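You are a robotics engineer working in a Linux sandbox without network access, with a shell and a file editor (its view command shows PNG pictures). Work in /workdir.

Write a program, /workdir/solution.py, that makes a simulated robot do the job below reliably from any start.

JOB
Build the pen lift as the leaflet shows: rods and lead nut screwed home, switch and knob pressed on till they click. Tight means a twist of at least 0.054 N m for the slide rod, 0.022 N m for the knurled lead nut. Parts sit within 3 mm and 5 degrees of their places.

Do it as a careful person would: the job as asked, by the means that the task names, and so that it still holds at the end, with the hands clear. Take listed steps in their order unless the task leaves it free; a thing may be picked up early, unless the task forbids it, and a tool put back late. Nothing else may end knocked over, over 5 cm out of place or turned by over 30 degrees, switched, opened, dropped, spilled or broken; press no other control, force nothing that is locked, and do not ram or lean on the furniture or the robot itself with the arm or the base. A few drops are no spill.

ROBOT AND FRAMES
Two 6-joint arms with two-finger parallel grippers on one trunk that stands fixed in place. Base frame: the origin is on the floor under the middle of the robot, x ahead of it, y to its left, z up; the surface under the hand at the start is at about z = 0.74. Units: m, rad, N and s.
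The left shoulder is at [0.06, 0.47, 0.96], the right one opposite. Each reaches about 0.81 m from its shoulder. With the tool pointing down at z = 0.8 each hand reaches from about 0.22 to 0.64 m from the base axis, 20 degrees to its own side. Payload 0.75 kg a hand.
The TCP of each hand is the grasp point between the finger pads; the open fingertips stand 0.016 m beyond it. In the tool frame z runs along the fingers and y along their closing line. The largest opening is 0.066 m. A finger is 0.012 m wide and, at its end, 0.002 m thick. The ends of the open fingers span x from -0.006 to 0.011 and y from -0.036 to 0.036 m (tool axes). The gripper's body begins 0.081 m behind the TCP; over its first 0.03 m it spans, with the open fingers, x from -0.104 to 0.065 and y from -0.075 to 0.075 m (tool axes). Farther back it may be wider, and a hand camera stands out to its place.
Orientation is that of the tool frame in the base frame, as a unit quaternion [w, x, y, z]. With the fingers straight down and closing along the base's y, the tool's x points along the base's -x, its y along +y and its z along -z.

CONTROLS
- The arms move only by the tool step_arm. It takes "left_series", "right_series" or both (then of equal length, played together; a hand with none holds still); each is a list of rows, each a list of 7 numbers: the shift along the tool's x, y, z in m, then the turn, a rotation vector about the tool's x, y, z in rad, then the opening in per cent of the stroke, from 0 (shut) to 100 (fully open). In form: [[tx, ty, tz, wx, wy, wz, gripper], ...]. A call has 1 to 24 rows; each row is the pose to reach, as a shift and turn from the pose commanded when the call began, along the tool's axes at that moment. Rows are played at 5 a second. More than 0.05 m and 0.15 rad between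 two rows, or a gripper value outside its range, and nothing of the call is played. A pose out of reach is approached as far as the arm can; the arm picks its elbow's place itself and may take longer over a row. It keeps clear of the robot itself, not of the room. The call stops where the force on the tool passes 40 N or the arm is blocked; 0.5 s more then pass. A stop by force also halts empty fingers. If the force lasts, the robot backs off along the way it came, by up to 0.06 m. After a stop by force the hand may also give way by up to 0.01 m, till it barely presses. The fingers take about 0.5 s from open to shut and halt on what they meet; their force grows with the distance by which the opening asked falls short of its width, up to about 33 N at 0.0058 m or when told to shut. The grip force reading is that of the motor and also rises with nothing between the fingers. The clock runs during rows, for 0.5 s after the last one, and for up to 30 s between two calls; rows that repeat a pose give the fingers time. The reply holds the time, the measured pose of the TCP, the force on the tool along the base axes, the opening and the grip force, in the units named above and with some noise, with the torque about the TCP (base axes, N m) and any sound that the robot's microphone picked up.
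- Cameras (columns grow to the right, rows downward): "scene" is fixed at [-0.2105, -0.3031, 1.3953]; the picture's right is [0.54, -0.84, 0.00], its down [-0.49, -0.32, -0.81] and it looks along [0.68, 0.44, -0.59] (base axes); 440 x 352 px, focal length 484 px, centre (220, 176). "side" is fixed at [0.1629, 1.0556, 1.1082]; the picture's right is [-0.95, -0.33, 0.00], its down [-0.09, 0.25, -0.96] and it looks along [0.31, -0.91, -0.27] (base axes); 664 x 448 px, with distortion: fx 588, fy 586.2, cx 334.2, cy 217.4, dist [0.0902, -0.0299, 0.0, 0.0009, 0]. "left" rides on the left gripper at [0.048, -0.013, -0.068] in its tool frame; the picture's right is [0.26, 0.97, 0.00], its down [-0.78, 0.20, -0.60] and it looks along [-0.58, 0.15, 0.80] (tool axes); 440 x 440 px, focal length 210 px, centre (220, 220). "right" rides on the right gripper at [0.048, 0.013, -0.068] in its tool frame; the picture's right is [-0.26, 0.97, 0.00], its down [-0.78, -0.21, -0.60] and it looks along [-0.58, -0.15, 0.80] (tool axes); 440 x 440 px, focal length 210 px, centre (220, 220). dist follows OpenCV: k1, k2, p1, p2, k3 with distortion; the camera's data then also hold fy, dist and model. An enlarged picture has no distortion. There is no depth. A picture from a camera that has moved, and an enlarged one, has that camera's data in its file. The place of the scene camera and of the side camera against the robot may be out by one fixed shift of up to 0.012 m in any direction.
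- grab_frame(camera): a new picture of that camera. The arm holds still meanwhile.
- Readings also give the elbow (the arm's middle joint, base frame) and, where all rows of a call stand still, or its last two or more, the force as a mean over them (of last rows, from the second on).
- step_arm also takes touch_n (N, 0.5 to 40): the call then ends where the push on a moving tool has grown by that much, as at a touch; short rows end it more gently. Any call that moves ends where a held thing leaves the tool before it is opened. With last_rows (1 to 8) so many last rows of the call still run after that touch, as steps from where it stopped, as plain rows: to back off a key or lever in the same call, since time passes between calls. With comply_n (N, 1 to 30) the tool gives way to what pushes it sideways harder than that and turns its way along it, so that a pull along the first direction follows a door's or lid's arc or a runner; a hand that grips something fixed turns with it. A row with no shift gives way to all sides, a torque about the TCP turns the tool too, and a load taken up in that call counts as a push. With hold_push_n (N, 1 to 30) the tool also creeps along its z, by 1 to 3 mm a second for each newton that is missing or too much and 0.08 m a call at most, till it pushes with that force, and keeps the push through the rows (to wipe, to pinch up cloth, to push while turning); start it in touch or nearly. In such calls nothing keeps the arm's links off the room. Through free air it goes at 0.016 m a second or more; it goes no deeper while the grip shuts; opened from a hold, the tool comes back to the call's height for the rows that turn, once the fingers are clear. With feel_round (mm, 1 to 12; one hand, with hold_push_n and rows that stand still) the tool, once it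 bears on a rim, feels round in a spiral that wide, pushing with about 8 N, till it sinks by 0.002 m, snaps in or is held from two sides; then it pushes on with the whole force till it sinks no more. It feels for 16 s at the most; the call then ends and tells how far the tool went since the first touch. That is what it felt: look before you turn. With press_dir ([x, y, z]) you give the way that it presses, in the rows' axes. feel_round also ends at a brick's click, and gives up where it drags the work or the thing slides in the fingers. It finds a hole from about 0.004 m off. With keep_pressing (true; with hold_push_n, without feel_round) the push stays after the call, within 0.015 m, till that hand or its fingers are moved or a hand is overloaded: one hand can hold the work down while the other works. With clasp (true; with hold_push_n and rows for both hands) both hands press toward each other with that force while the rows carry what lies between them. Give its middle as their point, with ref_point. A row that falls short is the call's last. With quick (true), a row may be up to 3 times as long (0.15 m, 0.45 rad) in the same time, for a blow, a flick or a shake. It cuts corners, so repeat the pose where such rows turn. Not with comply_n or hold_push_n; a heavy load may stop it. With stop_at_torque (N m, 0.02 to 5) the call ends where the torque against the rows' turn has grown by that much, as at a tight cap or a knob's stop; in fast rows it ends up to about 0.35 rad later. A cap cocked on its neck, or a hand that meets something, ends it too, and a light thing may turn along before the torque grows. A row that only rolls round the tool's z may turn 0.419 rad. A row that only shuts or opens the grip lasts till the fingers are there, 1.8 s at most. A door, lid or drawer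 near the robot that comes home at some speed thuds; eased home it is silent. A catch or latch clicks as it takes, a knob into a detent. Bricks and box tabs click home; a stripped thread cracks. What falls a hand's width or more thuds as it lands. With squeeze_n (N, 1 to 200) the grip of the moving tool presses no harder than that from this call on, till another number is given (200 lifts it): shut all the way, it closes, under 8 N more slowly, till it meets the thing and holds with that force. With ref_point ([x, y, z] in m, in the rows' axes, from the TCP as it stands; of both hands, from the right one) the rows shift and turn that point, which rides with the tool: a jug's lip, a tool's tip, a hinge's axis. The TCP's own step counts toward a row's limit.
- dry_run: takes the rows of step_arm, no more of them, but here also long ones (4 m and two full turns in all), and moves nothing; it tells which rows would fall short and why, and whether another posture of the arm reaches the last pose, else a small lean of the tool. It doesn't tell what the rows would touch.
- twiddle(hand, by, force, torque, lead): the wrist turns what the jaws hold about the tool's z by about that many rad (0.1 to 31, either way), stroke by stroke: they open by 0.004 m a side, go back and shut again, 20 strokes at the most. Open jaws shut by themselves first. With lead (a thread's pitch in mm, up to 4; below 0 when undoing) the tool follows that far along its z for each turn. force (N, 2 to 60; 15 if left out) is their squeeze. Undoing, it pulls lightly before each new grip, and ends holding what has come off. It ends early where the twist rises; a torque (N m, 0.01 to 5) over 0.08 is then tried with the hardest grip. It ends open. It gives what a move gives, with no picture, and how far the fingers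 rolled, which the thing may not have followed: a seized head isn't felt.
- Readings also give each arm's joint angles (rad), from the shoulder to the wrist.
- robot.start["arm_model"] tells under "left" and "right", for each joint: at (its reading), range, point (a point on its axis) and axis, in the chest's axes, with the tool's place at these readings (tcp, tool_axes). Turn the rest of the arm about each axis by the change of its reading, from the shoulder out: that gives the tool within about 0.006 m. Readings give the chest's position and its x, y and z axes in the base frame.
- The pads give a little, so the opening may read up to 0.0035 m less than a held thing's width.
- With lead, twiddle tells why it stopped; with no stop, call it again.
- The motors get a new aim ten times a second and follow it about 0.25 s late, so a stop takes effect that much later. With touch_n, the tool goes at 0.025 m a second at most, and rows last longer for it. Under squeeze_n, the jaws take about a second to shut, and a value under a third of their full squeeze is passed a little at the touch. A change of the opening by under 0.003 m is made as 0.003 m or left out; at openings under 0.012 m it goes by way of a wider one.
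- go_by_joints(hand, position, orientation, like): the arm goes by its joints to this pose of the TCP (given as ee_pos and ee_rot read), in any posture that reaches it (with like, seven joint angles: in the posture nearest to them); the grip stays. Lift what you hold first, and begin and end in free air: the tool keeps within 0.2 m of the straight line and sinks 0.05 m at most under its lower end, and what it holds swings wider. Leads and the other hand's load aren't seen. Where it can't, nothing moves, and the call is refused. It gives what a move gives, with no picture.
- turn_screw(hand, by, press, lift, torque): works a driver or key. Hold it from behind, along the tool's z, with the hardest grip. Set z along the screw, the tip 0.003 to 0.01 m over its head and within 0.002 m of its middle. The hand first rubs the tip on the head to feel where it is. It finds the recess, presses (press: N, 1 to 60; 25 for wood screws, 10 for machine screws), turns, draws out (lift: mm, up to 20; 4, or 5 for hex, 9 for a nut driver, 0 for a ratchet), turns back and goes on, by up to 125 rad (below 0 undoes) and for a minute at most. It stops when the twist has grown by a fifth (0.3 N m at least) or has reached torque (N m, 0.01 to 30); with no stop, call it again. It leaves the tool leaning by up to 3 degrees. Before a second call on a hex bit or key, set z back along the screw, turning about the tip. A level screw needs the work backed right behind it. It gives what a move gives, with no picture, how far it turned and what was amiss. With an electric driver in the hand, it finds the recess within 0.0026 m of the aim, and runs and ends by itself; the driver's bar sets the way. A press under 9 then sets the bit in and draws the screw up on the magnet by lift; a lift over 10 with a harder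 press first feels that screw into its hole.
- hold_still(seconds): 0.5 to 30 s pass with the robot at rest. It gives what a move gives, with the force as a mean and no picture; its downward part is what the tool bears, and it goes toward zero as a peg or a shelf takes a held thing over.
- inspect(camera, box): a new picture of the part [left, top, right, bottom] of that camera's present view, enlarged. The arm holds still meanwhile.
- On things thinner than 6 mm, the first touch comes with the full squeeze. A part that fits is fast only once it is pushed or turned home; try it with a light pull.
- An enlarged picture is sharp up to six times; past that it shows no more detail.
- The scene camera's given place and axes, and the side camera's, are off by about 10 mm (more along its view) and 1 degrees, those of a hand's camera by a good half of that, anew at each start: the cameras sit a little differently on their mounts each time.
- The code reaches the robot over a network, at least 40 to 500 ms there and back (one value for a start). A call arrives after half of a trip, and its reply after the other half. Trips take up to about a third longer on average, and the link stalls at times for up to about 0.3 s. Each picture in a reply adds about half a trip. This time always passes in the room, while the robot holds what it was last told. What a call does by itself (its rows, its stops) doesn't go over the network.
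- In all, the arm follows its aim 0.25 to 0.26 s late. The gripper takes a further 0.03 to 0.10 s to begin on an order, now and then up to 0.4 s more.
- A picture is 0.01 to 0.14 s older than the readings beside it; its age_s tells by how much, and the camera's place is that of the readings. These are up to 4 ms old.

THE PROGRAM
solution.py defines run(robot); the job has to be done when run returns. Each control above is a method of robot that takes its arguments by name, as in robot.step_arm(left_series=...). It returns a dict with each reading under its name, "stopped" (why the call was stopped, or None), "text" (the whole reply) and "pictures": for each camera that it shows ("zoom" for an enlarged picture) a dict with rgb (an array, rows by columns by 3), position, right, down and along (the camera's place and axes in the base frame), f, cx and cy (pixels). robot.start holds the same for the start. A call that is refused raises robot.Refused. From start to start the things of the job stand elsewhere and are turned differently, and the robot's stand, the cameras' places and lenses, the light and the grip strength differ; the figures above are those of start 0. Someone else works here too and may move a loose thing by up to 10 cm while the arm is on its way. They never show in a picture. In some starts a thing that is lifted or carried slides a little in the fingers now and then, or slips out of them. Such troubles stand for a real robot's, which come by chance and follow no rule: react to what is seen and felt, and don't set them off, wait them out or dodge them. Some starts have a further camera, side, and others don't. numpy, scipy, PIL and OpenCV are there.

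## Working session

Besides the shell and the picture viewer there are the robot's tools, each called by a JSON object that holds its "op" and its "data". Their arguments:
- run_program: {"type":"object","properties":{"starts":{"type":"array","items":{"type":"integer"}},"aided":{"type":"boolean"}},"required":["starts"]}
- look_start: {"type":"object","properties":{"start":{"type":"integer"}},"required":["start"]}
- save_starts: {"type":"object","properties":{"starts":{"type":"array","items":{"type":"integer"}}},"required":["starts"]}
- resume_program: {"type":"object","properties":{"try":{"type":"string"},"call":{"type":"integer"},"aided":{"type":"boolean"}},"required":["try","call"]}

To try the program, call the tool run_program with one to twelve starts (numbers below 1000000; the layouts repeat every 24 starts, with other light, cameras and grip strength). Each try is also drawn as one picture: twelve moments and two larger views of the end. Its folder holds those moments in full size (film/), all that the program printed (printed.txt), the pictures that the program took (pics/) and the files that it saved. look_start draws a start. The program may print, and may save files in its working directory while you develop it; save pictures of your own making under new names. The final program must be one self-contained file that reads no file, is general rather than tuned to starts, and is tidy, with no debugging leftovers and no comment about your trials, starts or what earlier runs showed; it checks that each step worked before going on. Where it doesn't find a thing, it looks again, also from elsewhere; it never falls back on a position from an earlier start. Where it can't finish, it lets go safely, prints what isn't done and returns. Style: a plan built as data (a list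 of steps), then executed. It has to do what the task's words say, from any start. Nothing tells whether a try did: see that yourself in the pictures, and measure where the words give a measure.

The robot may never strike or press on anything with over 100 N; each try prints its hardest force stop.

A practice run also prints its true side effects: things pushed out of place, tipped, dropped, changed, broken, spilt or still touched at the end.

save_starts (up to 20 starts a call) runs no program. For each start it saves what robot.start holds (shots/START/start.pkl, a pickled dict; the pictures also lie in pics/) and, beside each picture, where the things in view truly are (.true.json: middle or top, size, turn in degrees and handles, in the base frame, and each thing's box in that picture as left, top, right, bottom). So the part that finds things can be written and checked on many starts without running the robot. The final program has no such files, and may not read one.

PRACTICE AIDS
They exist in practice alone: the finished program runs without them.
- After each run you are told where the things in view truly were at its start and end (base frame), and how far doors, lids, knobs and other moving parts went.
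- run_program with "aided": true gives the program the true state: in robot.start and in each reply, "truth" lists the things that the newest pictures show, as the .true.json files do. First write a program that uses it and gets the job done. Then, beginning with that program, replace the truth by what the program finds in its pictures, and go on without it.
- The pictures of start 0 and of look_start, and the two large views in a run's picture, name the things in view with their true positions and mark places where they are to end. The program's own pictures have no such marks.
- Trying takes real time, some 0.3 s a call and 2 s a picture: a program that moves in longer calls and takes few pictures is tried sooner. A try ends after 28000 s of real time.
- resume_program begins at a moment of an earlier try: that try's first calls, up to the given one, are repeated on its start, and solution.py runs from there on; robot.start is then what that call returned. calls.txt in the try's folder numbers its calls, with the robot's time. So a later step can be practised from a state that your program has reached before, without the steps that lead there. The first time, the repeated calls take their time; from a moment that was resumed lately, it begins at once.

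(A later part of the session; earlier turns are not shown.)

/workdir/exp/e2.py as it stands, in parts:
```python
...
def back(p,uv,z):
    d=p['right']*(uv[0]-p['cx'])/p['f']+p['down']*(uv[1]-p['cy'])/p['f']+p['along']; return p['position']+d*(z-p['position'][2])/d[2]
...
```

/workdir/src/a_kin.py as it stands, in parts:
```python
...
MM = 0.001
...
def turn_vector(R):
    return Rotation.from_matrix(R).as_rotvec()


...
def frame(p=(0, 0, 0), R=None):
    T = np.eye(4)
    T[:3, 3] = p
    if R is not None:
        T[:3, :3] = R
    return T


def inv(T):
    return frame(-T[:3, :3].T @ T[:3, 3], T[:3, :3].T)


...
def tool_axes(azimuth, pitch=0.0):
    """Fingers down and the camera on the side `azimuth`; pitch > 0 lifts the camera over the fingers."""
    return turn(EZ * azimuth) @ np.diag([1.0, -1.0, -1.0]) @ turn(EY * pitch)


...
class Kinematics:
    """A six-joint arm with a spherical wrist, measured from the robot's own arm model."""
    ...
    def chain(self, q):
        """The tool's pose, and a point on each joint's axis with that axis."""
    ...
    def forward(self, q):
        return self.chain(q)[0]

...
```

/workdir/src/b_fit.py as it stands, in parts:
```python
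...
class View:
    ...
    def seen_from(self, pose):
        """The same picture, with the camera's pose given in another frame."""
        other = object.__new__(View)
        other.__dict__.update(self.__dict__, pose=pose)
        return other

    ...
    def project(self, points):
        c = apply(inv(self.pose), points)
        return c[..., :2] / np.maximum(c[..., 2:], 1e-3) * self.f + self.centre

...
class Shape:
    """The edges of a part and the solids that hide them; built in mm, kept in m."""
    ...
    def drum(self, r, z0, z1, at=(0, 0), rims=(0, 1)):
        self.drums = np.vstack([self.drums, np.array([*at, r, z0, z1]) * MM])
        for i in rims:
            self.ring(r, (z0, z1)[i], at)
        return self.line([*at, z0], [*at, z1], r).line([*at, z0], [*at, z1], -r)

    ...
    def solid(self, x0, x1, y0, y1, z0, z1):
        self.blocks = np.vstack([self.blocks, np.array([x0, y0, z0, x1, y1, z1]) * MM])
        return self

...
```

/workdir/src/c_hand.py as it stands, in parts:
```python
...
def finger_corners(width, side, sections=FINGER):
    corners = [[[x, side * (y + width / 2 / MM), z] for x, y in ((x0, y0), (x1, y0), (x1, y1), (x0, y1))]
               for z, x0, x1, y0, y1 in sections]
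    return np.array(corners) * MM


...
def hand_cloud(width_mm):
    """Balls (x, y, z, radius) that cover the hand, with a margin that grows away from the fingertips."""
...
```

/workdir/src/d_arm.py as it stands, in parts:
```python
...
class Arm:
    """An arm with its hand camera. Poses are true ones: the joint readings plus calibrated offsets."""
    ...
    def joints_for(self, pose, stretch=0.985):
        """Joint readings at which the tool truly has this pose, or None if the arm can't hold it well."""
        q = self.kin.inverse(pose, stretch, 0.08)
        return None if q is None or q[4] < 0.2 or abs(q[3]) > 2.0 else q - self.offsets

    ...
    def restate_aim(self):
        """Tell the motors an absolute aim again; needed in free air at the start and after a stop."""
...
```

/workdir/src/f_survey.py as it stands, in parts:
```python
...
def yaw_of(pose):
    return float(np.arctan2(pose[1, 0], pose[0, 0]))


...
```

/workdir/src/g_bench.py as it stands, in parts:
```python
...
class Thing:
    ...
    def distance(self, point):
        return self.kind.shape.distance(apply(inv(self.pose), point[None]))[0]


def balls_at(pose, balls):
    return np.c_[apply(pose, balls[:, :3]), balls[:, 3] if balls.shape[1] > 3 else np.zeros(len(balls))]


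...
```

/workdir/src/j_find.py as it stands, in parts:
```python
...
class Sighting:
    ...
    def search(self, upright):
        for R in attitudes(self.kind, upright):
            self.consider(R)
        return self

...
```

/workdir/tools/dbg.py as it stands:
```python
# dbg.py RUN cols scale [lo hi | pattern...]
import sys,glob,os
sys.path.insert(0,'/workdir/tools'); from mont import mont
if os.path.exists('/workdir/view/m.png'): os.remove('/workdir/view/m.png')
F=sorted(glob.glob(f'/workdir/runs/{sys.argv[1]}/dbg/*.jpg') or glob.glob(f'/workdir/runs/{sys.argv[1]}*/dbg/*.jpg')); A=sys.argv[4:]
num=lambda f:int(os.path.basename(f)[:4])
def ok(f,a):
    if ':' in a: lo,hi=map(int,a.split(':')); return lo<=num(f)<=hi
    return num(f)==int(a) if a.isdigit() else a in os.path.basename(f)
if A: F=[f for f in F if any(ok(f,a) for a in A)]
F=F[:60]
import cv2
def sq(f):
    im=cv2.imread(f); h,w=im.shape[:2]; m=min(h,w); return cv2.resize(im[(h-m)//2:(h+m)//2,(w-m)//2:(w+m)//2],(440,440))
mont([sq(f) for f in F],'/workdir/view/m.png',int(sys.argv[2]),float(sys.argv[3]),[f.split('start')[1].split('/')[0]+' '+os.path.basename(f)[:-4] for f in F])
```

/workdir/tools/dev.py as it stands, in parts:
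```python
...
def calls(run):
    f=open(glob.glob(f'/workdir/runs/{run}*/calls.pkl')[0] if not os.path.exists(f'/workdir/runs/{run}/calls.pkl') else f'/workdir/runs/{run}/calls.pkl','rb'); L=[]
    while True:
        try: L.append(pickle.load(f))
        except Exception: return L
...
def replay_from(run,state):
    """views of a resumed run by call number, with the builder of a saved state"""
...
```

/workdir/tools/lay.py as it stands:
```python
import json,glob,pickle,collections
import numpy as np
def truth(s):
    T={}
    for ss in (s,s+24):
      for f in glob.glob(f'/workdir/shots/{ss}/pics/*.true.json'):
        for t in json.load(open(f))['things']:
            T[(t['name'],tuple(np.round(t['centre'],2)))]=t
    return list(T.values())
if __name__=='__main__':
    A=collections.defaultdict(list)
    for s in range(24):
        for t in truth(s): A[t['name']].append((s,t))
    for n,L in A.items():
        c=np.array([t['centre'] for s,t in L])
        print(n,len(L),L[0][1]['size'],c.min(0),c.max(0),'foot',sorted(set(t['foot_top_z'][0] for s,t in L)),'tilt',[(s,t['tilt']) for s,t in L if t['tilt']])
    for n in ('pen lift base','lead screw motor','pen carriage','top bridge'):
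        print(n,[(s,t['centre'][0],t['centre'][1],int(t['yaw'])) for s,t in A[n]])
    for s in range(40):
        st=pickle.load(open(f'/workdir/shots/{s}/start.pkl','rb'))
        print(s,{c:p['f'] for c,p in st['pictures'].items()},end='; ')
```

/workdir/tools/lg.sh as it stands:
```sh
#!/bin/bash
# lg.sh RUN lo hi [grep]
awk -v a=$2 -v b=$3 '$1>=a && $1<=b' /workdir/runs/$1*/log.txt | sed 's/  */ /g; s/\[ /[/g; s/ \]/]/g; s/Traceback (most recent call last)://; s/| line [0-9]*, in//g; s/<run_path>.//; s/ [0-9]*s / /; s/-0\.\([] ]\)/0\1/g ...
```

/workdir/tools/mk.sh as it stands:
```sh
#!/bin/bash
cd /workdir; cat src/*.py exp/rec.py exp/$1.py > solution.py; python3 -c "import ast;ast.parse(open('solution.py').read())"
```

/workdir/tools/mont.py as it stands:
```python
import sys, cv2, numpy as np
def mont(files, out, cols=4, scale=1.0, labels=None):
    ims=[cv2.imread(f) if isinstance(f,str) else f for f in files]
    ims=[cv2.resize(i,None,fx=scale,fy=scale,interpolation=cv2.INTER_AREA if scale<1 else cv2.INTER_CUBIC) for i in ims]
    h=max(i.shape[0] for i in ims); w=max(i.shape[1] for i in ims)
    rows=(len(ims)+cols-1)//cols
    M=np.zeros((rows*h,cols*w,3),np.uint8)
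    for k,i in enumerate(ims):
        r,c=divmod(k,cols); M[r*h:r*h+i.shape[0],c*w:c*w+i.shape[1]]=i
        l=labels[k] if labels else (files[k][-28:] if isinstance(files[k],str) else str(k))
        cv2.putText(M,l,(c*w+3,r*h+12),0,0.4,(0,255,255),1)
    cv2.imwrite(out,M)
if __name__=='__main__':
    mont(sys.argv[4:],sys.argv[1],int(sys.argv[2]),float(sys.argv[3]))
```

View /workdir/start0/pics/000_scene.png

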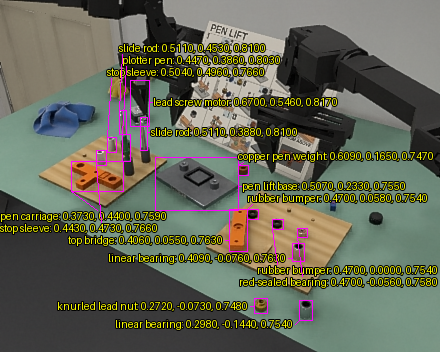

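```bash
cd /workdir; cat > /tmp/t1.py <<'E'
exec(open('/workdir/tools/dev.py').read())
for run in ('028_start84','028_start72','028_start77','028_start78','028_start74','028_start82'):
    L=calls(run); K={h:Kinematics(L[0][3],h) for h in('left','right')}
    for i,(n,t,kw,r) in enumerate(L):
        for h in K:
            m=[v for k,v in r.items() if k.startswith(h+' hand out of')]
            hit=r.get('stopped') and 'body' in r['stopped'] and h in r['stopped']
            if m and 'body' in m[0] or hit:
                q=np.array(r[h+'_joint angles'])[Kinematics.JOINTS]; T,P,_=K[h].chain(q)
                B=balls_at(T,hand_cloud(round(r[h+'_gripper_width']/MM))); j=np.argmin(B[:,0]-B[:,3])
                print(run[-2:],i,h,len(kw.get(h+'_series',[])),(m[0][:7] if m else 'HIT'),'tcp',T[:3,3]*1e3,'minx',B[j]*1e3,'wrist',P[3]*1e3,'elbow',P[2]*1e3)
E
python3 /tmp/t1.py | sed 's/  */ /g' | cut -c1-170| head -40; ls runs/028_start84 runs/028_start84/film | head -50
```

```text
84 652 left 22 row 20 tcp [246.24 11.87 807.26] minx [136.94 -18.36 880.39 7.41] wrist [182.11 -54.36 984.42] elbow [ 120.38 210.71 1110.62]
84 677 right 21 row 12 tcp [325.58 -43.56 832.51] minx [192.64 -78.35 977.83 52. ] wrist [192.76 -78.32 977.7 ] elbow [ 124.72 -279.06 1190. ]
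84 679 right 21 row 17 tcp [334.74 -73.04 815.03] minx [202.87 -89.9 964.46 52. ] wrist [202.99 -89.88 964.32] elbow [ 132.19 -278.09 1186.95]
84 685 right 3 row 1 ( tcp [338.87 -62.43 806.42] minx [205.84 -79.63 954.77 52. ] wrist [205.96 -79.61 954.64] elbow [ 135.46 -268.17 1177.07]
84 687 right 5 row 2 ( tcp [332.76 -73.26 794.49] minx [203.77 -82.8 947.04 52. ] wrist [203.89 -82.79 946.9 ] elbow [ 135.88 -265.8 1174.69]
84 695 right 24 row 17 tcp [ 272.72 -160.13 757.9 ] minx [ 209.46 -172.58 947.22 52. ] wrist [ 209.51 -172.57 947.05] elbow [ 141.56 -307.75 1206.11]
84 698 right 24 row 1 ( tcp [ 272.44 -160.17 758.27] minx [ 209.24 -173.02 947.59 52. ] wrist [ 209.29 -173.01 947.42] elbow [ 141.34 -308.19 1206.47]
84 703 right 12 row 1 ( tcp [ 269.89 -156.89 758.5 ] minx [ 201.66 -174.21 945.71 52. ] wrist [ 201.72 -174.19 945.54] elbow [ 138.04 -307.12 1206.83]
84 704 right 19 HIT tcp [ 270.23 -154.79 758.54] minx [ 199.13 -174.2 944.46 52. ] wrist [ 199.19 -174.18 944.3 ] elbow [ 137.11 -306.13 1206.47]
84 810 right 21 row 12 tcp [324.16 -43.75 831.83] minx [191.86 -78.08 977.83 52. ] wrist [191.98 -78.05 977.7 ] elbow [ 124.34 -278.93 1190. ]
84 812 right 22 row 17 tcp [333.93 -74.58 813.24] minx [202.8 -90.1 963.45 52. ] wrist [202.91 -90.09 963.31] elbow [ 132.35 -277.67 1186.54]
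84 820 right 5 row 2 ( tcp [333.06 -71.29 793.82] minx [205.09 -81.64 947.17 52. ] wrist [205.21 -81.63 947.03] elbow [ 136.52 -265.35 1174.03]
84 822 right 8 row 6 ( tcp [326.3 -68.35 787.86] minx [201.28 -77.55 943.7 52. ] wrist [201.39 -77.54 943.56] elbow [ 135.06 -261.64 1170.95]
84 828 right 24 row 9 ( tcp [ 293.93 -123.47 759.72] minx [ 203.51 -128.29 938.05 52. ] wrist [ 203.59 -128.28 937.89] elbow [ 139.16 -281.6 1187.57]
84 831 right 20 row 1 ( tcp [ 293.49 -125.08 759.52] minx [ 203.92 -129.22 938.29 52. ] wrist [ 204. -129.22 938.13] elbow [ 139.36 -282.18 1187.98]
84 833 right 13 row 2 ( tcp [ 293.95 -124.62 759.98] minx [ 201.51 -131.15 937.21 52. ] wrist [ 201.59 -131.15 937.05] elbow [ 138.44 -282.29 1188.38]
84 909 right 21 row 11 tcp [325.66 -41.67 831.41] minx [193.56 -75.63 977.69 52. ] wrist [193.68 -75.6 977.56] elbow [ 125.23 -277.54 1188.59]
84 911 right 23 row 19 tcp [332.79 -69.19 812.39] minx [203.03 -89.47 963.23 52. ] wrist [203.15 -89.45 963.1 ] elbow [ 132.51 -277.25 1186.13]
84 916 right 24 row 24 tcp [328.21 -71.55 792. ] minx [202.85 -84.11 947.33 52. ] wrist [202.97 -84.1 947.19] elbow [ 135.38 -266.53 1175.56]
84 919 right 6 row 3 ( tcp [333.77 -67.78 792.12] minx [206.24 -82.13 945.51 52. ] wrist [206.35 -82.12 945.37] elbow [ 137.43 -264.78 1173.16]
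84 927 right 24 row 14 tcp [ 277.58 -149.44 758.88] minx [ 204.76 -160.62 944.81 52. ] wrist [ 204.82 -160.61 944.65] elbow [ 139.37 -300.44 1201.87]
84 929 right 24 row 1 ( tcp [ 277.27 -149.49 759.24] minx [ 204.55 -161.06 945.19 52. ] wrist [ 204.62 -161.05 945.02] elbow [ 139.16 -300.88 1202.24]
84 930 right 7 row 2 ( tcp [ 265.45 -191.32 758.09] minx [ 208.51 -199.86 949.62 52. ] wrist [ 208.57 -199.85 949.45] elbow [ 141.35 -322.08 1215.05]
78 568 left 24 row 22 tcp [231.3 -10.22 815.68] minx [146.88 -21.61 921.01 7.38] wrist [ 220.34 -14.18 1015.16] elbow [ 135.8 241.11 1148.13]
78 605 left 24 row 24 tcp [228.94 -13.6 819.75] minx [144.96 -3.21 924.87 7.41] wrist [ 216.39 -16.87 1019.15] elbow [ 133.62 240.79 1148.61]
78 608 left 6 row 5 ( tcp [227.93 -11.94 792.37] minx [144.2 -1.04 897.63 7.41] wrist [215.74 -14.87 991.79] elbow [ 135.82 233.96 1139.08]
78 609 left 5 row 3 ( tcp [226.59 -7.61 790.03] minx [143.35 1.64 895.84 7.41] wrist [215.33 -13.6 989.45] elbow [ 135.82 233.96 1139.08]
78 611 left 7 row 4 ( tcp [228.61 -10.47 793.91] minx [145.07 -0.27 899.4 7.41] wrist [216.78 -14.77 993.33] elbow [ 136.18 234.46 1139.58]
78 821 left 4 row 2 ( tcp [216.88 8.68 789.65] minx [149.99 16.46 885.45 6.39] wrist [224.03 -12.35 988.23] elbow [ 140.22 234.11 1137.34]
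78 832 left 7 row 6 ( tcp [226.6 -6.84 789.81] minx [152.02 6.72 879.07 6.39] wrist [216.64 -17.65 989.09] elbow [ 136.58 231.6 1135.6 ]
78 834 left 8 row 7 ( tcp [228.54 -9.89 791.49] minx [153.56 5.56 880.11 6.39] wrist [217.53 -17.08 990.88] elbow [ 136.84 232.42 1136.6 ]
78 836 left 6 row 3 ( tcp [229.22 -12.93 777.28] minx [154.92 1.27 866.68 6.39] wrist [219.59 -23.46 976.6 ] elbow [ 139.3 224.79 1124.67]
78 838 left 5 row 3 ( tcp [228.18 -8.99 779.92] minx [154.35 2.15 870.13 6.39] wrist [220. -24.72 978.95] elbow [ 139.3 224.79 1124.67]
78 865 left 23 row 19 tcp [236.83 35.48 802.42] minx [154.43 30.74 909.83 7.38] wrist [ 230.64 23.16 1001.76] elbow [ 140.9 258.17 1165.22]
78 871 left 9 row 2 ( tcp [227.27 86.96 765.65] minx [149.4 68.27 874.91 7.38] wrist [229.38 56.52 963.13] elbow [ 145.65 260.93 1166.12]
78 872 left 14 row 1 ( tcp [227.04 87.52 765.68] minx [149.21 68.73 874.95 7.38] wrist [229.22 56.9 963.13] elbow [ 145.57 261.12 1166.35]
78 873 left 14 row 1 ( tcp [227.03 87.53 766.33] minx [149.16 68.84 875.59 7.38] wrist [229.15 57.1 963.8 ] elbow [ 145.41 261.5 1166.8 ]
78 901 left 15 row 15 tcp [215.67 99.37 799.42] minx [112.37 100.92 938.25 9.36] wrist [219.82 70.79 997.14] elbow [ 134.63 283.59 1190.69]
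78 906 left 14 row 9 ( tcp [213.02 108.24 796.73] minx [107.53 108.05 933.9 9.36] wrist [214.78 81.13 994.69] elbow [ 132.27 288.42 1195.24]
78 907 left 17 row 5 ( tcp [184.52 192.56 849.38] minx [ 83.83 165.22 949.63 7.88] wrist [ 199.21 153.01 1044.69] elbow [ 108.14 360.38 1241.42]
runs/028_start84:
calls.pkl
calls.txt
dbg
film
film.png
log.txt
pics
printed.txt
solution.py
state_0.pkl
state_1.pkl
state_2.pkl
state_3.pkl
state_4.pkl
state_5.pkl
state_6.pkl
state_7.pkl
state_s.pkl

runs/028_start84/film:
00_0s.png
01_43s.png
02_110s.png
03_214s.png
04_301s.png
05_418s.png
06_579s.png
07_799s.png
08_1039s.png
09_1282s.png
10_1499s.png
11_1753s.png
```

View /workdir/start0/pics/000_side.png

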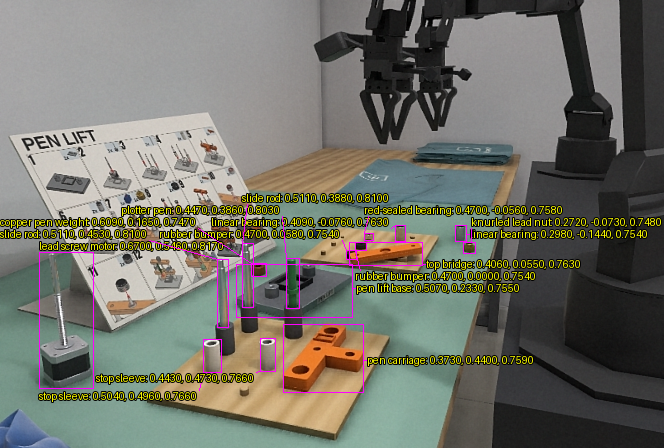

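```bash
cd /workdir; cat > exp/e17.py <<'E'
def run(robot):
    import re
    rng=np.random.default_rng(1); out=[]
    for hand in ('left','right'):
        a=Arm(robot,hand); a.restate_aim(); back=inv(a.kin.forward(a.aim)); n=0
        while n<110:
            y=rng.uniform(-0.1,0.7)*(1 if hand=='left' else -1); z=rng.choice([0.76,0.78,0.8,0.83,0.87,0.92])
            R=tool_axes(rng.uniform(-np.pi,np.pi),rng.choice([0,0,0,0.4,-0.4,0.9,-0.9]))
            poses=[frame([x,y,z],R) for x in 0.37-np.arange(19)*0.011]
            qs=[a.joints_for(p) for p in poses]; k=next((i for i,q in enumerate(qs) if q is None),19)
            if k<6 or np.abs(np.diff(qs[:k],axis=0)).max()>1: continue
            Ts=[a.kin.forward(q) for q in np.linspace(a.aim,qs[0],7)[1:-1]]+poses[:k]
            rows=[[*(back@T)[:3,3].tolist(),*turn_vector((back@T)[:3,:3]).tolist(),50] for T in Ts]
            try: r=robot.dry_run(**{hand+'_series':rows})
            except robot.Refused as e: print(e); n+=1; continue
            n+=1; out.append((hand,qs[:k],r['text']))
            if n<3: print(r['text'][:400])
    pickle.dump(out,open('dry.pkl','wb'))
E
tools/mk.sh e17
```

```text
(no output)
```

{"op": "run_program", "data": {"starts": [0], "aided": true}}

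```text
start 0: the program ran to its end; ended at 80 s after 222 calls; force stops 0; side effects: none; picture: runs/029_start0/film.png
truly, at the start (base frame, m): pen lift base middle [0.507, 0.233, 0.755], turned -102.0 degrees; lead screw motor middle [0.67, 0.546, 0.817], turned -27.0 degrees; pen carriage middle [0.373, 0.44, 0.759], turned -90.0 degrees; stop sleeve middle [0.504, 0.496, 0.766], turned -147.0 degrees; linear bearing middle [0.298, -0.144, 0.754], turned -13.0 degrees; rubber bumper middle [0.47, 0.058, 0.754], turned -90.0 degrees; stop sleeve middle [0.443, 0.473, 0.766], turned -90.0 degrees; linear bearing middle [0.409, -0.076, 0.763], turned 63.0 degrees; rubber bumper middle [0.47, 0.0, 0.754], turned -90.0 degrees; top bridge middle [0.406, 0.055, 0.763], turned -153.0 degrees; red-sealed bearing middle [0.47, -0.056, 0.758], turned -90.0 degrees; plotter pen middle [0.447, 0.386, 0.803], turned -90.0 degrees; copper pen weight middle [0.609, 0.165, 0.747], turned -172.0 degrees; slide rod middle [0.511, 0.453, 0.81], turned -90.0 degrees; slide rod middle [0.511, 0.388, 0.81], turned -90.0 degrees; knurled lead nut middle [0.272, -0.073, 0.748], turned 53.0 degrees
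truly, at the end (base frame, m): pen lift base middle [0.507, 0.233, 0.755], turned -102.0 degrees; lead screw motor middle [0.67, 0.546, 0.817], turned -27.0 degrees; pen carriage middle [0.373, 0.44, 0.759], turned -90.0 degrees; stop sleeve middle [0.504, 0.496, 0.766], turned -147.0 degrees; linear bearing middle [0.298, -0.144, 0.754], turned -13.0 degrees; rubber bumper middle [0.47, 0.058, 0.754], turned -90.0 degrees; stop sleeve middle [0.443, 0.473, 0.766], turned -90.0 degrees; linear bearing middle [0.409, -0.076, 0.763], turned 63.0 degrees; rubber bumper middle [0.47, 0.0, 0.754], turned -90.0 degrees; top bridge middle [0.406, 0.055, 0.763], turned -153.0 degrees; red-sealed bearing middle [0.47, -0.056, 0.758], turned -90.0 degrees; plotter pen middle [0.447, 0.386, 0.803], turned -90.0 degrees; copper pen weight middle [0.609, 0.165, 0.747], turned -172.0 degrees; slide rod middle [0.511, 0.453, 0.81], turned -90.0 degrees; slide rod middle [0.511, 0.388, 0.81], turned -90.0 degrees; knurled lead nut middle [0.272, -0.073, 0.748], turned 53.0 degrees
every row is in reach
left hand would fall short: row 22, 23, 24 (row 22: the arm would meet the robot's body; short by 0.006 m and 0.0 rad; no clear posture reaches the last pose from here; it does with the tool turned by [-0.244, -0.07, 0.0] rad about the base axes)
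right hand would fall short: row 6, 7, 8, 9, 10, 11, 12, 13, 14, 15, 16, 17, 18, 19, 20, 21, 22, 23, 24 (row 6: joint 6 at its end (1 is at the shoulder); short by 0.002 m and 0.733 rad; another posture of the arm reaches the last pose)
right hand would fall short: row 19, 20, 21, 22, 23, 24 (row 19: the arm would meet the robot's body; short by 0.004 m and 0.0 rad; no clear posture reaches the last pose from here)
```

```bash
cd /workdir; cat > /tmp/t1.py <<'E'
exec(open('/workdir/tools/dev.py').read())
import re
D=pickle.load(open('runs/029_start0/dry.pkl','rb')); st=calls('028_start72')[0][3]; K={h:Kinematics(st,h) for h in('left','right')}
hit=[];free=[]
for h,qs,t in D:
    m=re.search(r"\(row (\d+): the arm would meet the robot's body",t)
    if m:
        i=int(m[1])-6
        if i>0: hit.append((h,(qs[i]+qs[i-1])/2))
    elif 'every row' in t: free.append((h,qs[-1]))
print(len(hit),len(free))
def desc(h,q):
    T,P,_=K[h].chain(q); B=balls_at(T,hand_cloud(33)[:-3]); lo=B[B[:,2]<0.89]; j=np.argmin(lo[:,0]) if len(lo) else None
    return '%s tcp %s low %s wrist %s elb %s az %d'%(h[0],(T[:3,3]*1e3).round(),None if j is None else (lo[j,:3]*1e3).round(),(P[3]*1e3).round(),(P[2]*1e3).round(),np.degrees(yaw_of(T)))
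for h,q in hit[:60]: print(desc(h,q))
pickle.dump((hit,free),open('/tmp/hf.pkl','wb'))
E
python3 /tmp/t1.py | sed 's/  */ /g; s/\.//g; s/\[ /[/g' | cut -c1-170| head -48
```

```text
122 80
l tcp [199 659 780] low [95 689 886] wrist [199 659 980] elb [120 552 1249] az -27
l tcp [221 63 830] low [180 92 879] wrist [221 63 1030] elb [130 293 1199] az 90
l tcp [199 124 800] low [161 104 889] wrist [277 115 984] elb [164 300 1192] az 173
l tcp [232 313 780] low [141 254 886] wrist [232 313 980] elb [134 402 1249] az 44
l tcp [244 -50 800] low [147 -46 881] wrist [197 12 984] elb [127 246 1158] az 126
l tcp [177 530 920] low None wrist [177 530 1120] elb [-72 403 1228] az 108
l tcp [232 53 800] low [158 27 888] wrist [232 53 1000] elb [141 274 1181] az 127
l tcp [265 476 800] low [172 559 851] wrist [234 629 924] elb [183 583 1216] az -78
l tcp [243 565 780] low [165 553 890] wrist [243 565 980] elb [135 509 1254] az 117
l tcp [199 453 870] low [172 437 884] wrist [199 453 1070] elb [-39 482 1249] az -37
l tcp [199 480 830] low [178 444 885] wrist [270 448 1014] elb [103 465 1263] az -24
l tcp [243 594 780] low [149 627 872] wrist [215 666 964] elb [139 570 1238] az 111
l tcp [199 458 870] low [170 446 884] wrist [199 458 1070] elb [-41 478 1249] az -44
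l tcp [265 369 800] low [177 282 851] wrist [242 214 924] elb [171 314 1198] az 81
l tcp [210 452 800] low [167 457 889] wrist [279 488 984] elb [147 477 1253] az -152
l tcp [210 291 830] low [160 297 879] wrist [210 291 1030] elb [89 436 1263] az -132
l tcp [277 305 780] low [177 380 831] wrist [233 455 904] elb [244 454 1204] az -73
l tcp [199 515 870] low [171 526 888] wrist [246 578 1054] elb [62 471 1266] az -126
l tcp [199 573 830] low [164 537 879] wrist [199 573 1030] elb [50 463 1266] az 170
l tcp [177 400 870] low [168 418 857] wrist [255 411 1054] elb [51 473 1266] az 7
l tcp [232 147 760] low [160 148 852] wrist [232 147 960] elb [149 304 1201] az 158
l tcp [221 295 830] low [160 226 886] wrist [256 142 954] elb [162 299 1192] az -77
l tcp [188 499 920] low None wrist [208 574 1104] elb [-4 425 1256] az -104
l tcp [221 624 800] low [143 620 888] wrist [221 624 1000] elb [111 518 1258] az -70
l tcp [299 385 780] low [165 274 781] wrist [192 270 904] elb [164 312 1200] az 46
l tcp [210 2 800] low [124 -10 882] wrist [210 2 1000] elb [132 246 1156] az 22
l tcp [199 356 830] low [159 325 879] wrist [199 356 1030] elb [56 473 1266] az 162
l tcp [188 474 920] low None wrist [188 474 1120] elb [-92 465 1225] az -131
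l tcp [199 330 780] low [158 315 869] wrist [274 309 964] elb [169 388 1234] az 164
l tcp [254 380 760] low [178 395 870] wrist [254 380 960] elb [165 421 1243] az -84
l tcp [221 131 830] low [179 108 879] wrist [221 131 1030] elb [124 335 1227] az 86
l tcp [232 208 760] low [161 197 852] wrist [232 208 960] elb [149 334 1219] az -150
l tcp [232 608 760] low [162 623 852] wrist [232 608 960] elb [153 544 1242] az -172
l tcp [177 600 800] low [106 588 880] wrist [177 600 1000] elb [82 494 1264] az -150
l tcp [243 436 830] low [171 365 888] wrist [203 370 1014] elb [70 463 1266] az -121
l tcp [232 504 800] low [155 520 888] wrist [232 504 1000] elb [93 477 1264] az -120
l tcp [233 122 800] low [84 89 883] wrist [160 94 984] elb [107 292 1204] az 20
l tcp [221 299 800] low [137 280 882] wrist [221 299 1000] elb [114 413 1256] az 27
l tcp [199 673 780] low [139 628 861] wrist [240 607 964] elb [152 540 1243] az 121
l tcp [243 396 800] low [163 428 882] wrist [243 396 1000] elb [108 451 1262] az -36
l tcp [232 193 800] low [161 223 888] wrist [232 193 1000] elb [133 353 1233] az 50
l tcp [243 114 760] low [165 102 870] wrist [243 114 960] elb [154 288 1187] az 116
l tcp [188 497 920] low None wrist [188 497 1120] elb [-86 440 1227] az 110
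l tcp [321 318 780] low [170 301 863] wrist [245 298 964] elb [155 382 1237] az 14
l tcp [210 630 780] low [119 665 873] wrist [185 704 964] elb [124 589 1234] az -70
l tcp [188 398 870] low [171 413 859] wrist [264 416 1054] elb [59 470 1266] az -166
l tcp [221 567 830] low [171 573 879] wrist [221 567 1030] elb [63 472 1266] az 117
```

```bash
cd /workdir; cat > /tmp/t1.py <<'E'
exec(open('/workdir/tools/dev.py').read())
from scipy.optimize import least_squares
hit,free=pickle.load(open('/tmp/hf.pkl','rb')); st=calls('028_start72')[0][3]; K={h:Kinematics(st,h) for h in('left','right')}
print(K['left'].shoulder,K['right'].shoulder)
def balls(h,q,full):
    T,P,_=K[h].chain(q); c=hand_cloud(33).copy(); 
    if not full: c=c[c[:,0]>-0.03]; c[c[:,3]<0.03,3]=0
    return np.vstack([balls_at(T,c),np.c_[np.linspace(P[2],P[3],7),np.full(7,.05)]])
def body(x):
    s=Shape().solid(-200,x[0],-800,800,0,x[1])
    for k in K.values(): s.drum(x[2],0,x[3],k.shoulder[:2]/MM).drum(x[4],0,x[5],k.shoulder[:2]/MM)
    return s
for full in (0,1):
    H=[balls(h,q,full) for h,q in hit]; F=[balls(h,q,full) for h,q in free]
    def d(x,S):
        s=body(x); return np.array([(s.distance(B[:,:3])-B[:,3]).min() for B in S])*1e3
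    for x0 in ([160,880,115,900,70,1020],[150,930,115,930,70,1020]):
        r=least_squares(lambda x:np.r_[d(x,H),np.minimum(d(x,F),0)],x0,loss='soft_l1',f_scale=5,diff_step=1e-2,max_nfev=12)
        print(full,r.x,r.cost); print(np.percentile(d(r.x,H),[0,5,25,50,75,95,100]),np.percentile(d(r.x,F),[0,5,25]))
    dd=d(r.x,H)
    for i in np.argsort(-dd)[:6]:
        h,q=hit[i];T,P,_=K[h].chain(q); print(dd[i].round(),h,T[:3,3]*1e3,P[3]*1e3,np.degrees(yaw_of(T)).round(),q)
E
python3 /tmp/t1.py | sed 's/  */ /g; s/\[ /[/g' | cut -c1-170| head -48
```

```text
[0.06 0.47 0.96] [0.06 -0.47 0.96]
0 [173.47 855.1 113.75 902.82 -30.72 1110.8 ] 4161.912927840069
[-29.18 -17.47 -6.65 1.86 6.74 14.98 55.77] [-44.01 -21.18 -0.45]
0 [187.72 829.64 108.91 905.45 -46.02 2688.43] 3481.05668259442
[-29.99 -18.46 -4.4 -0.71 5.26 12.58 57.27] [-47.68 -10.4 5.8 ]
57.0 left [320.5 317.73 779.97] [245.29 297.84 964.01] 15.0 [0.75 0.24 2.48 -1.05 0.39 -1.16]
45.0 left [309.51 445.13 799.99] [242.19 484.15 984.02] -30.0 [-0.08 0.01 2.72 1.26 0.23 1.33]
42.0 right [320.48 -29.84 829.98] [197.19 66.45 954.13] -38.0 [1.32 0.97 1.03 -0.8 1.6 -0.98]
38.0 right [309.47 -472.85 779.95] [240.59 -436.72 963.9 ] -28.0 [0.18 0.12 2.72 -1.66 0.24 -0.85]
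19.0 right [320.43 -413.86 799.91] [193.31 -322.71 924.09] -36.0 [0.84 0.35 2.66 -1.58 0.89 -0.17]
18.0 left [243.47 396.21 799.98] [243.47 396.21 999.79] -36.0 [0.38 -0.03 2.66 -0. 0.51 2.89]
1 [165.12 851.24 104.89 897.83 50.2 -612.75] 4039.811208377644
[-27.95 -16.11 -6.53 -0.34 7.77 18.29 23.34] [-39.74 -12.84 3.3 ]
1 [183.41 823.16 106.36 898.18 -233.21 2663.08] 3320.095821722647
[-27.56 -18.75 -6.01 0.1 7.23 13.1 16.15] [-42.84 -6.54 13.78]
16.0 right [199.48 -557.27 870. ] [199.48 -557.27 1069.72] 68.0 [-0.56 -0.42 2.67 0. 0.89 1.39]
16.0 left [199.43 515.03 869.99] [245.54 577.7 1054.04] -126.0 [-0.53 -0.19 2.54 0.17 1.16 0.31]
15.0 left [221.49 62.72 829.97] [221.49 62.72 1029.78] 90.0 [1.19 0.48 1.69 -0. 0.97 -0.38]
15.0 left [221.48 130.62 829.97] [221.48 130.62 1029.78] 87.0 [1.13 0.32 1.97 -0. 0.85 -0.5 ]
14.0 right [221.47 -334.05 829.95] [242.47 -259.17 1013.91] -106.0 [0.86 0.12 2.36 -0.19 1.03 -0.31]
13.0 right [221.47 -187.72 829.95] [168.85 -130.46 1013.91] -47.0 [1.26 0.3 2.06 -0.41 1.02 -0.79]
```

```bash
cd /workdir; cat > /tmp/t1.py <<'E'
exec(open('/workdir/tools/dev.py').read())
hit,free=pickle.load(open('/tmp/hf.pkl','rb')); st=calls('028_start72')[0][3]; K={h:Kinematics(st,h) for h in('left','right')}
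def balls(k,q):
    T,P,_=k.chain(q); return np.vstack([balls_at(T,hand_cloud(33)),np.c_[np.linspace(P[2],P[3],7),np.full(7,.05)]])-np.r_[k.shoulder-K['left' if k.side*K['left'].side>0 else 'right'].shoulder,0]
H=[balls(K[h],q) for h,q in hit]; F=[balls(K[h],q) for h,q in free]; R=[]
for run in ('028_start84','028_start78'):
    L=calls(run); KK={h:Kinematics(L[0][3],h) for h in('left','right')}; print(KK['left'].shoulder*1e3,KK['right'].shoulder*1e3,L[0][3]['chest position'])
    for i,(n,t,kw,r) in enumerate(L):
        for h in K:
            m=[v for k,v in r.items() if k.startswith(h+' hand out of')]
            if m and 'body' in m[0]: R.append(balls(KK[h],np.array(r[h+'_joint angles'])[Kinematics.JOINTS]))
for x in ([195,842,122,915],[190,850,122,915],[180,865,122,915],[175,880,122,915],[170,890,122,915]):
    s=Shape().solid(-200,x[0],-650,650,0,x[1])
    for k in K.values(): s.drum(x[2],0,x[3],k.shoulder[:2]/MM)
    d=lambda S:np.array([(s.distance(B[:,:3])-B[:,3]).min() for B in S])*1e3
    print(x,np.percentile(d(H),[5,50,95,100]),np.percentile(d(R),[5,50,75,100]),np.percentile(d(F),[0,5,25]))
for s in range(0,40,3):
    st=pickle.load(open(f'/workdir/shots/{s}/start.pkl','rb')); print(Kinematics(st,'left').shoulder*1e3,end=' ')
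E
python3 /tmp/t1.py | sed 's/  */ /g; s/\[ /[/g' | cut -c1-470| head -48
```

```text
[60. 470. 960.] [60. -470. 960.] [-0.0001, 0.0001, 0.9602]
[60. 470. 960.] [60. -470. 960.] [0.0001, 0.0001, 0.96]
[195, 842, 122, 915] [-31.33 -15.08 -4.05 -1.24] [-27.03 -16.27 -14.08 237.29] [-22.75 -14.5 -3.23]
[190, 850, 122, 915] [-31.16 -17.23 -0.31 1.25] [-23.97 -17.02 -14.83 229.29] [-27.46 -14.55 -1.85]
[180, 865, 122, 915] [-29.66 -15.26 2.19 8.46] [-29.63 -13.9 -11.28 214.29] [-28.01 -17.82 -10.36]
[175, 880, 122, 915] [-34.7 -16.42 0.82 13.46] [-33.49 -14.66 -8.51 199.29] [-41.23 -26.41 -19.76]
[170, 890, 122, 915] [-39.13 -15.05 1.88 18.46] [-32.42 -11.65 -3.85 189.29] [-51.23 -26.94 -19.7 ]
[60. 470. 960.] [60. 470. 960.] [60. 470. 960.] [60. 470. 960.] [60. 470. 960.] [60. 470. 960.] [60. 470. 960.] [60. 470. 960.] [60. 470. 960.] [60. 470. 960.] [60. 470. 960.] [60. 470. 960.] [60. 470. 960.] [60. 470. 960.] 
```

```bash
cd /workdir; for s in 72 74 78 82 84; do echo == $s; tools/lg.sh 028_start$s 0 2000 "held slide|mouth slide|entered 6.50|wiggled|pulled|hover slide" | head -24; done | cut -c1-100
```

```text
== 72
164 hover slide rod sup 0.71 n 141 [0.1 1 0.6] [0.7 0.4 0]
169 held slide rod sup 0.67 n 138 [-0.9 0.1 0.1] [-0.4 -0.4 0]
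172 held slide rod sup 0.57 n 137 [-1.8 0.1 0.8] [-0.1 -2.3 0]
173 mouth slide rod sup 0.45 n 52 [-0.6 0.7 0] [0 0 0]
177 entered 6.50 [2.9 -2.2 0.9]
179 pulled 0.84 5.03 1.51
248 hover slide rod sup 0.77 n 141 [-0.1 0.7 0.6] [0.7 0.4 0]
254 held slide rod sup 0.76 n 140 [-0.5 0.1 0.4] [-0.5 -0.4 0]
257 held slide rod sup 0.49 n 136 [-2.4 0.2 0.7] [-0.3 -3.7 -0.1]
258 mouth slide rod sup 0.48 n 52 [-0.2 -0.1 0] [0 0 0]
264 entered 6.50 [1.7 -1.4 1.7]
266 pulled 0.87 8.22 3.82
270 held slide rod sup 0.54 n 133 [1.4 0.1 -0.7] [0.1 -0.2 -0.1]
271 mouth slide rod sup 0.49 n 26 [0.2 0.9 0] [0 0 0]
278 wiggled [-0.4 -0.9 2.7]
279 wiggled [-2 -1.9 -1.1]
280 held slide rod sup 0.76 n 135 [0.7 -0.3 -0.4] [0.3 2 0.1]
283 held slide rod sup 0.71 n 131 [0 0 -0.2] [-0.7 -2.9 0]
284 mouth slide rod sup 0.13 n 26 [-3.4 4.4 0] [0 0 0]
287 held slide rod sup 0.48 n 129 [-0.6 0.3 -0.2] [-0.6 -1.6 -0.1]
288 mouth slide rod sup 0.14 n 26 [0.3 7.1 0] [0 0 0]
291 held slide rod sup 0.48 n 128 [-0.4 0.1 0.4] [0.1 -0.1 0]
292 mouth slide rod sup 0.11 n 26 [-1.1 5 0] [0 0 0]
295 held slide rod sup 0.50 n 129 [-0.9 0.1 0.4] [0.1 -1 0]
== 74
185 hover slide rod sup 0.84 n 141 [-0.4 0.6 0.7] [0.6 0 0]
191 held slide rod sup 0.83 n 142 [-0.3 0 -0.3] [0.2 -0.5 0]
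194 held slide rod sup 0.73 n 142 [0.4 -0.1 -0.6] [-0.1 -0.1 0]
195 mouth slide rod sup 0.52 n 52 [-0.1 -0.1 0] [0 0 0]
199 entered 6.50 [0.8 -1 1.1]
201 pulled 0.85 6.86 -0.02
271 hover slide rod sup 0.78 n 141 [0.1 -0.1 0.8] [-1 -0.5 0]
277 held slide rod sup 0.75 n 139 [0.1 -0.1 -0.7] [-0.1 -0.9 0]
279 held slide rod sup 0.72 n 138 [-0.1 0 0] [-0.1 0 0]
280 mouth slide rod sup 0.54 n 52 [-0.1 -0.5 0] [0 0 0]
283 entered 6.50 [0.5 -0.1 1]
285 pulled 0.83 6.91 0.02
391 wiggled [-0.3 -0.1 -5.4]
422 wiggled [-0.4 0.2 -8.8]
495 wiggled [-0.4 0.2 -7.4]
498 wiggled [-0.3 0.3 -5.1]
537 wiggled [0.9 1.1 -7.1]
540 wiggled [0.1 0.6 -6.3]
544 pulled 0.84 7.24 2.34
669 wiggled [-9 -5.2 -4.1]
== 78
147 wiggled [-0.7 -1.7 -0.6]
148 wiggled [-0.6 -0.8 -5.6]
194 hover slide rod sup 0.71 n 141 [-0.1 1.3 0.7] [1.5 0.2 0]
199 held slide rod sup 0.68 n 134 [-1.1 0.1 -0.8] [-0.2 -1.2 0]
202 held slide rod sup 0.79 n 134 [0 0 0] [0 -0.1 0]
203 mouth slide rod sup 0.45 n 52 [-0.7 0.2 0] [0 0 0]
205 entered 6.50 [0.2 -1 1]
207 pulled 0.89 6.70 2.09
274 hover slide rod sup 0.71 n 141 [-0.6 0.5 0.9] [1.3 0.3 0]
281 held slide rod sup 0.76 n 137 [-0.6 0 -1] [-0.3 -1.1 0]
284 held slide rod sup 0.76 n 136 [0 0 0.6] [-0.1 -0.1 0]
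285 mouth slide rod sup 0.49 n 52 [-0.8 -0.4 0] [0 0 0]
290 entered 6.50 [0.3 -0.7 1.3]
292 pulled 0.86 6.98 0.19
427 wiggled [-1 0 -7.1]
779 wiggled [7.2 -6 27.9]
780 wiggled [8.7 -6.3 41.3]
816 wiggled [5.8 -2.6 13.5]
817 wiggled [6.3 -5.1 18.6]
== 82
157 hover slide rod sup 0.65 n 140 [-1 1 0.9] [0.4 0.3 0]
162 held slide rod sup 0.74 n 95 [0.7 0 -0.7] [-0.7 -0.6 0]
165 held slide rod sup 0.87 n 94 [-0.1 0 0.2] [0.2 0 0]
166 mouth slide rod sup 0.36 n 52 [-0.9 0.8 0] [0 0 0]
169 entered 6.50 [0.7 0.3 1.8]
171 pulled 0.88 7.63 0.72
234 hover slide rod sup 0.72 n 141 [-1.1 0.4 0.9] [0.4 0.3 0]
239 held slide rod sup 0.77 n 99 [0.3 0 -0.3] [-0.7 -0.3 0]
242 held slide rod sup 0.39 n 81 [-3.7 0.1 -4.1] [-1.4 -1.1 0]
243 held slide rod sup 0.55 n 74 [-0.1 0 -12.7] [0.1 0.2 0]
244 mouth slide rod sup 0.40 n 52 [-0.1 0.7 0] [0 0 0]
252 entered 6.50 [1.7 -3.4 3.7]
253 wiggled [-1.1 1 3.2]
255 pulled 0.85 8.41 -0.22
312 hover slide rod sup 0.19 n 141 [-2.5 2.8 -0.2] [-1.9 -1.2 0]
343 hover slide rod sup 0.16 n 141 [-1.7 2.4 0] [0 0.1 0]
374 hover slide rod sup 0.17 n 163 [-7.6 5.3 0.1] [0.3 0.6 0]
405 hover slide rod sup 0.18 n 141 [-2.5 3 0.1] [-1.1 -0.9 0]
436 hover slide rod sup 0.15 n 140 [-1.7 2.2 0] [0.5 0.8 0]
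467 hover slide rod sup 0.16 n 141 [-2.1 2.3 0.1] [0.6 0.3 0]
498 hover slide rod sup 0.19 n 140 [-2 3.1 0.1] [-1.8 -0.5 0]
529 hover slide rod sup 0.17 n 162 [-7.5 4.6 0.2] [-0.2 0.6 0]
560 hover slide rod sup 0.15 n 141 [-1.7 2.2 0] [0.6 0.4 0]
591 hover slide rod sup 0.19 n 141 [-2.3 3.2 0.1] [-1.6 -0.6 0]
== 84
292 wiggled [1.4 -0.8 1.5]
293 wiggled [1.5 -0.9 1.1]
327 wiggled [0.8 -0.9 0.7]
328 wiggled [1 -1.3 0.7]
370 hover slide rod sup 0.79 n 141 [-0.5 1.2 0.6] [0.5 0.3 0]
375 held slide rod sup 0.78 n 112 [-1 0 0.1] [0.2 -0.6 0]
378 held slide rod sup 0.76 n 113 [0.1 0 -0.1] [-0.3 -0.1 0]
379 mouth slide rod sup 0.45 n 52 [-0.5 0.5 0] [0 0 0]
381 entered 6.50 [0.6 -0.2 1.2]
383 pulled 0.83 6.96 1.71
452 hover slide rod sup 0.83 n 141 [-0.3 0.5 0.3] [0.4 0.2 0]
457 held slide rod sup 0.78 n 111 [-0.6 0 0.3] [0.4 -0.5 0]
460 held slide rod sup 0.55 n 111 [0.1 0 -0.3] [-0.1 -0.1 0]
461 mouth slide rod sup 0.49 n 52 [-0.2 -0.5 0] [0 0 0]
464 entered 6.50 [0.1 -0.1 -0.6]
466 pulled 0.86 5.30 1.04
```

```bash
cd /workdir; python3 tools/dbg.py '028_start*' 6 0.55 held_slide
```

```text
(no output)
```

View /workdir/view/m.png

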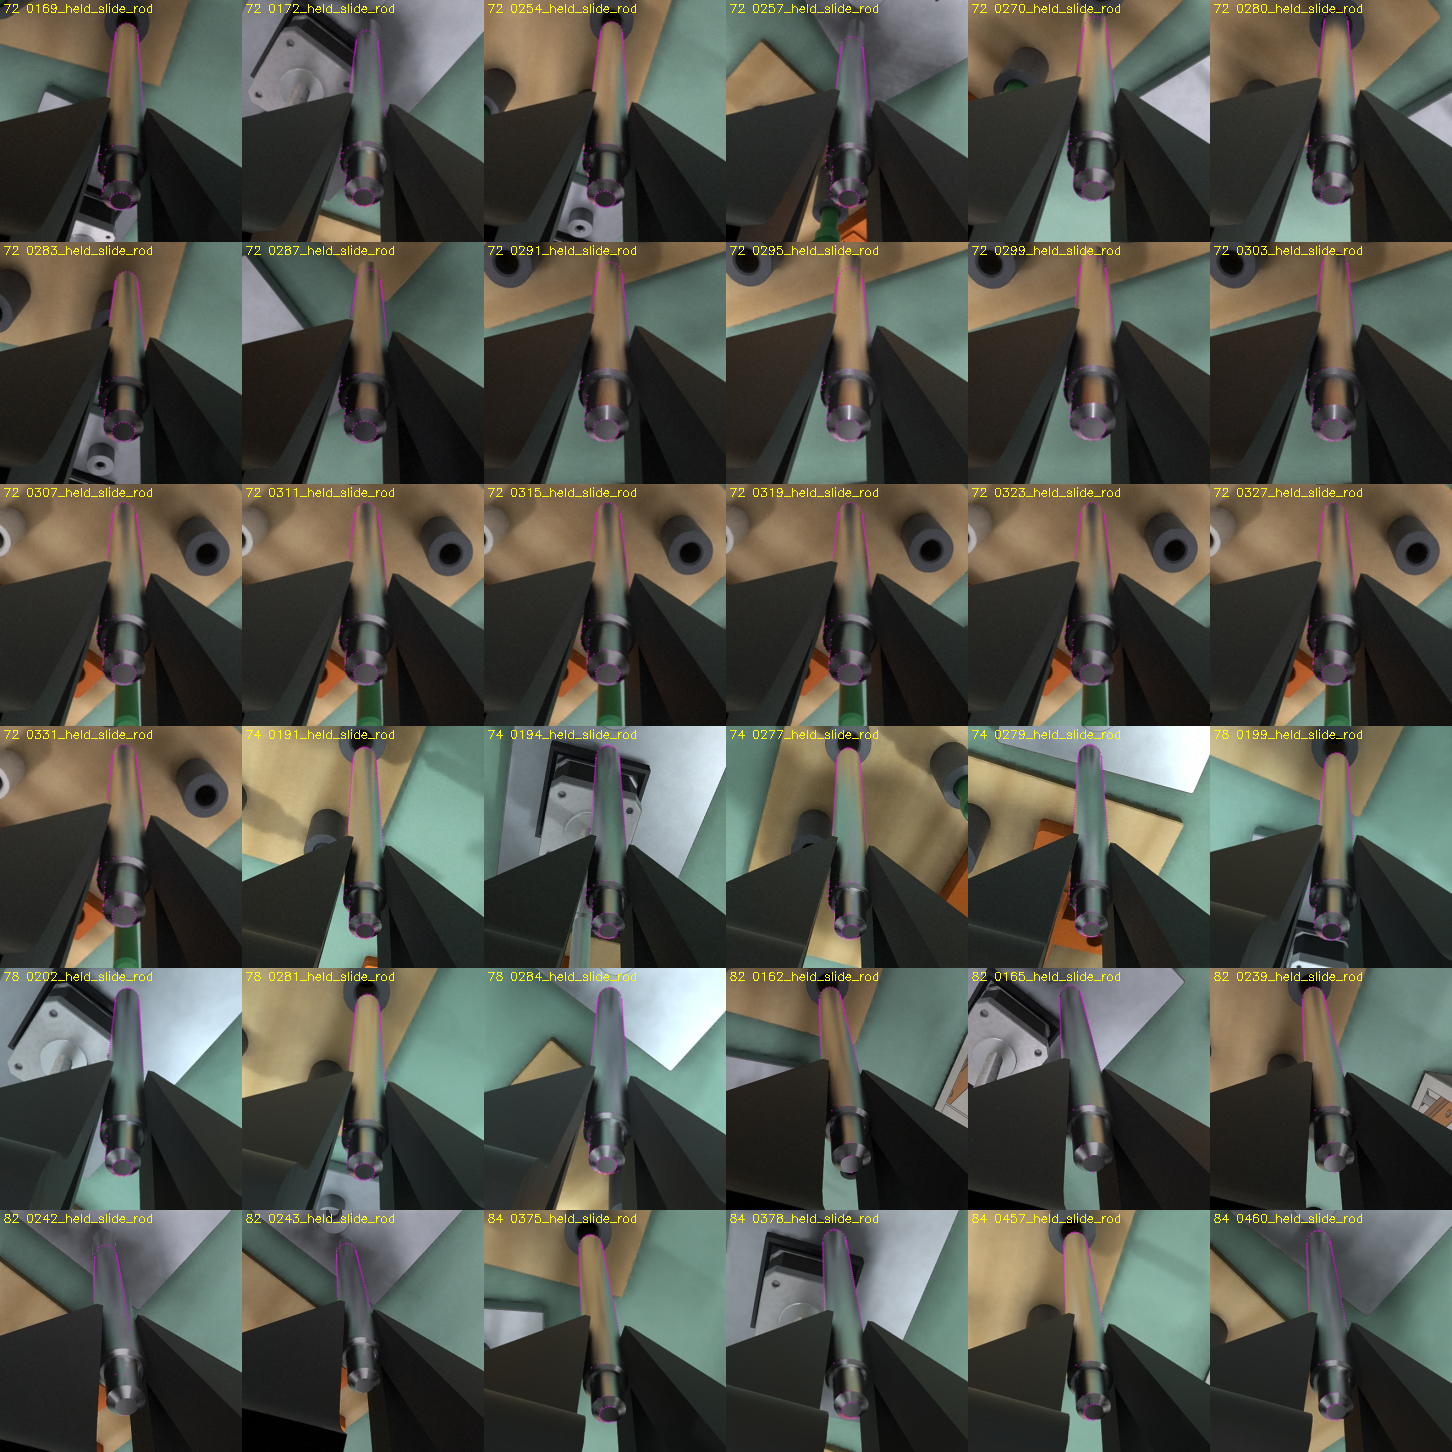

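```bash
cd /workdir; cat > /tmp/t1.py <<'E'
exec(open('/workdir/tools/dev.py').read())
ims=[]
for s,i in ((82,239),(84,375),(72,254),(78,199)):
    B,V=replay_from(f'028_start{s}',f'028_start{s}/state_1'); v=V[i]
    im=v.rgb[:,:,::-1].copy(); im=np.uint8(255*(im/255.)**0.55); c,_=cv2.findContours(np.uint8(~v.free),cv2.RETR_LIST,cv2.CHAIN_APPROX_NONE); cv2.drawContours(im,c,-1,(0,255,255),1)
    w=v.seen_from(B.left.mount)
    for side in(-1,1):
        for u in w.project(finger_corners(v.width,side)).reshape(-1,2): cv2.circle(im,tuple(np.clip(u,-999,999).astype(int).tolist()),2,(0,0,255),-1)
    ims.append(im); print(v.width,B.left.mount[:3,3]/MM,B.left.mount_support,v.f)
cv2.imwrite('view/m.png',np.hstack(ims)[:,:,:])
E
python3 /tmp/t1.py
```

```text
0.0089 [ 36.99 -15.43 -55.3 ] 0.9792845415468054 581.4
0.0088 [ 47.2  -17.11 -74.16] 0.9622213702280626 716.7
0.009 [ 39.78  -8.05 -58.78] 0.9654640682174751 600.3
0.0086 [ 45.02  -9.83 -71.27] 0.985103689374179 689.9
```

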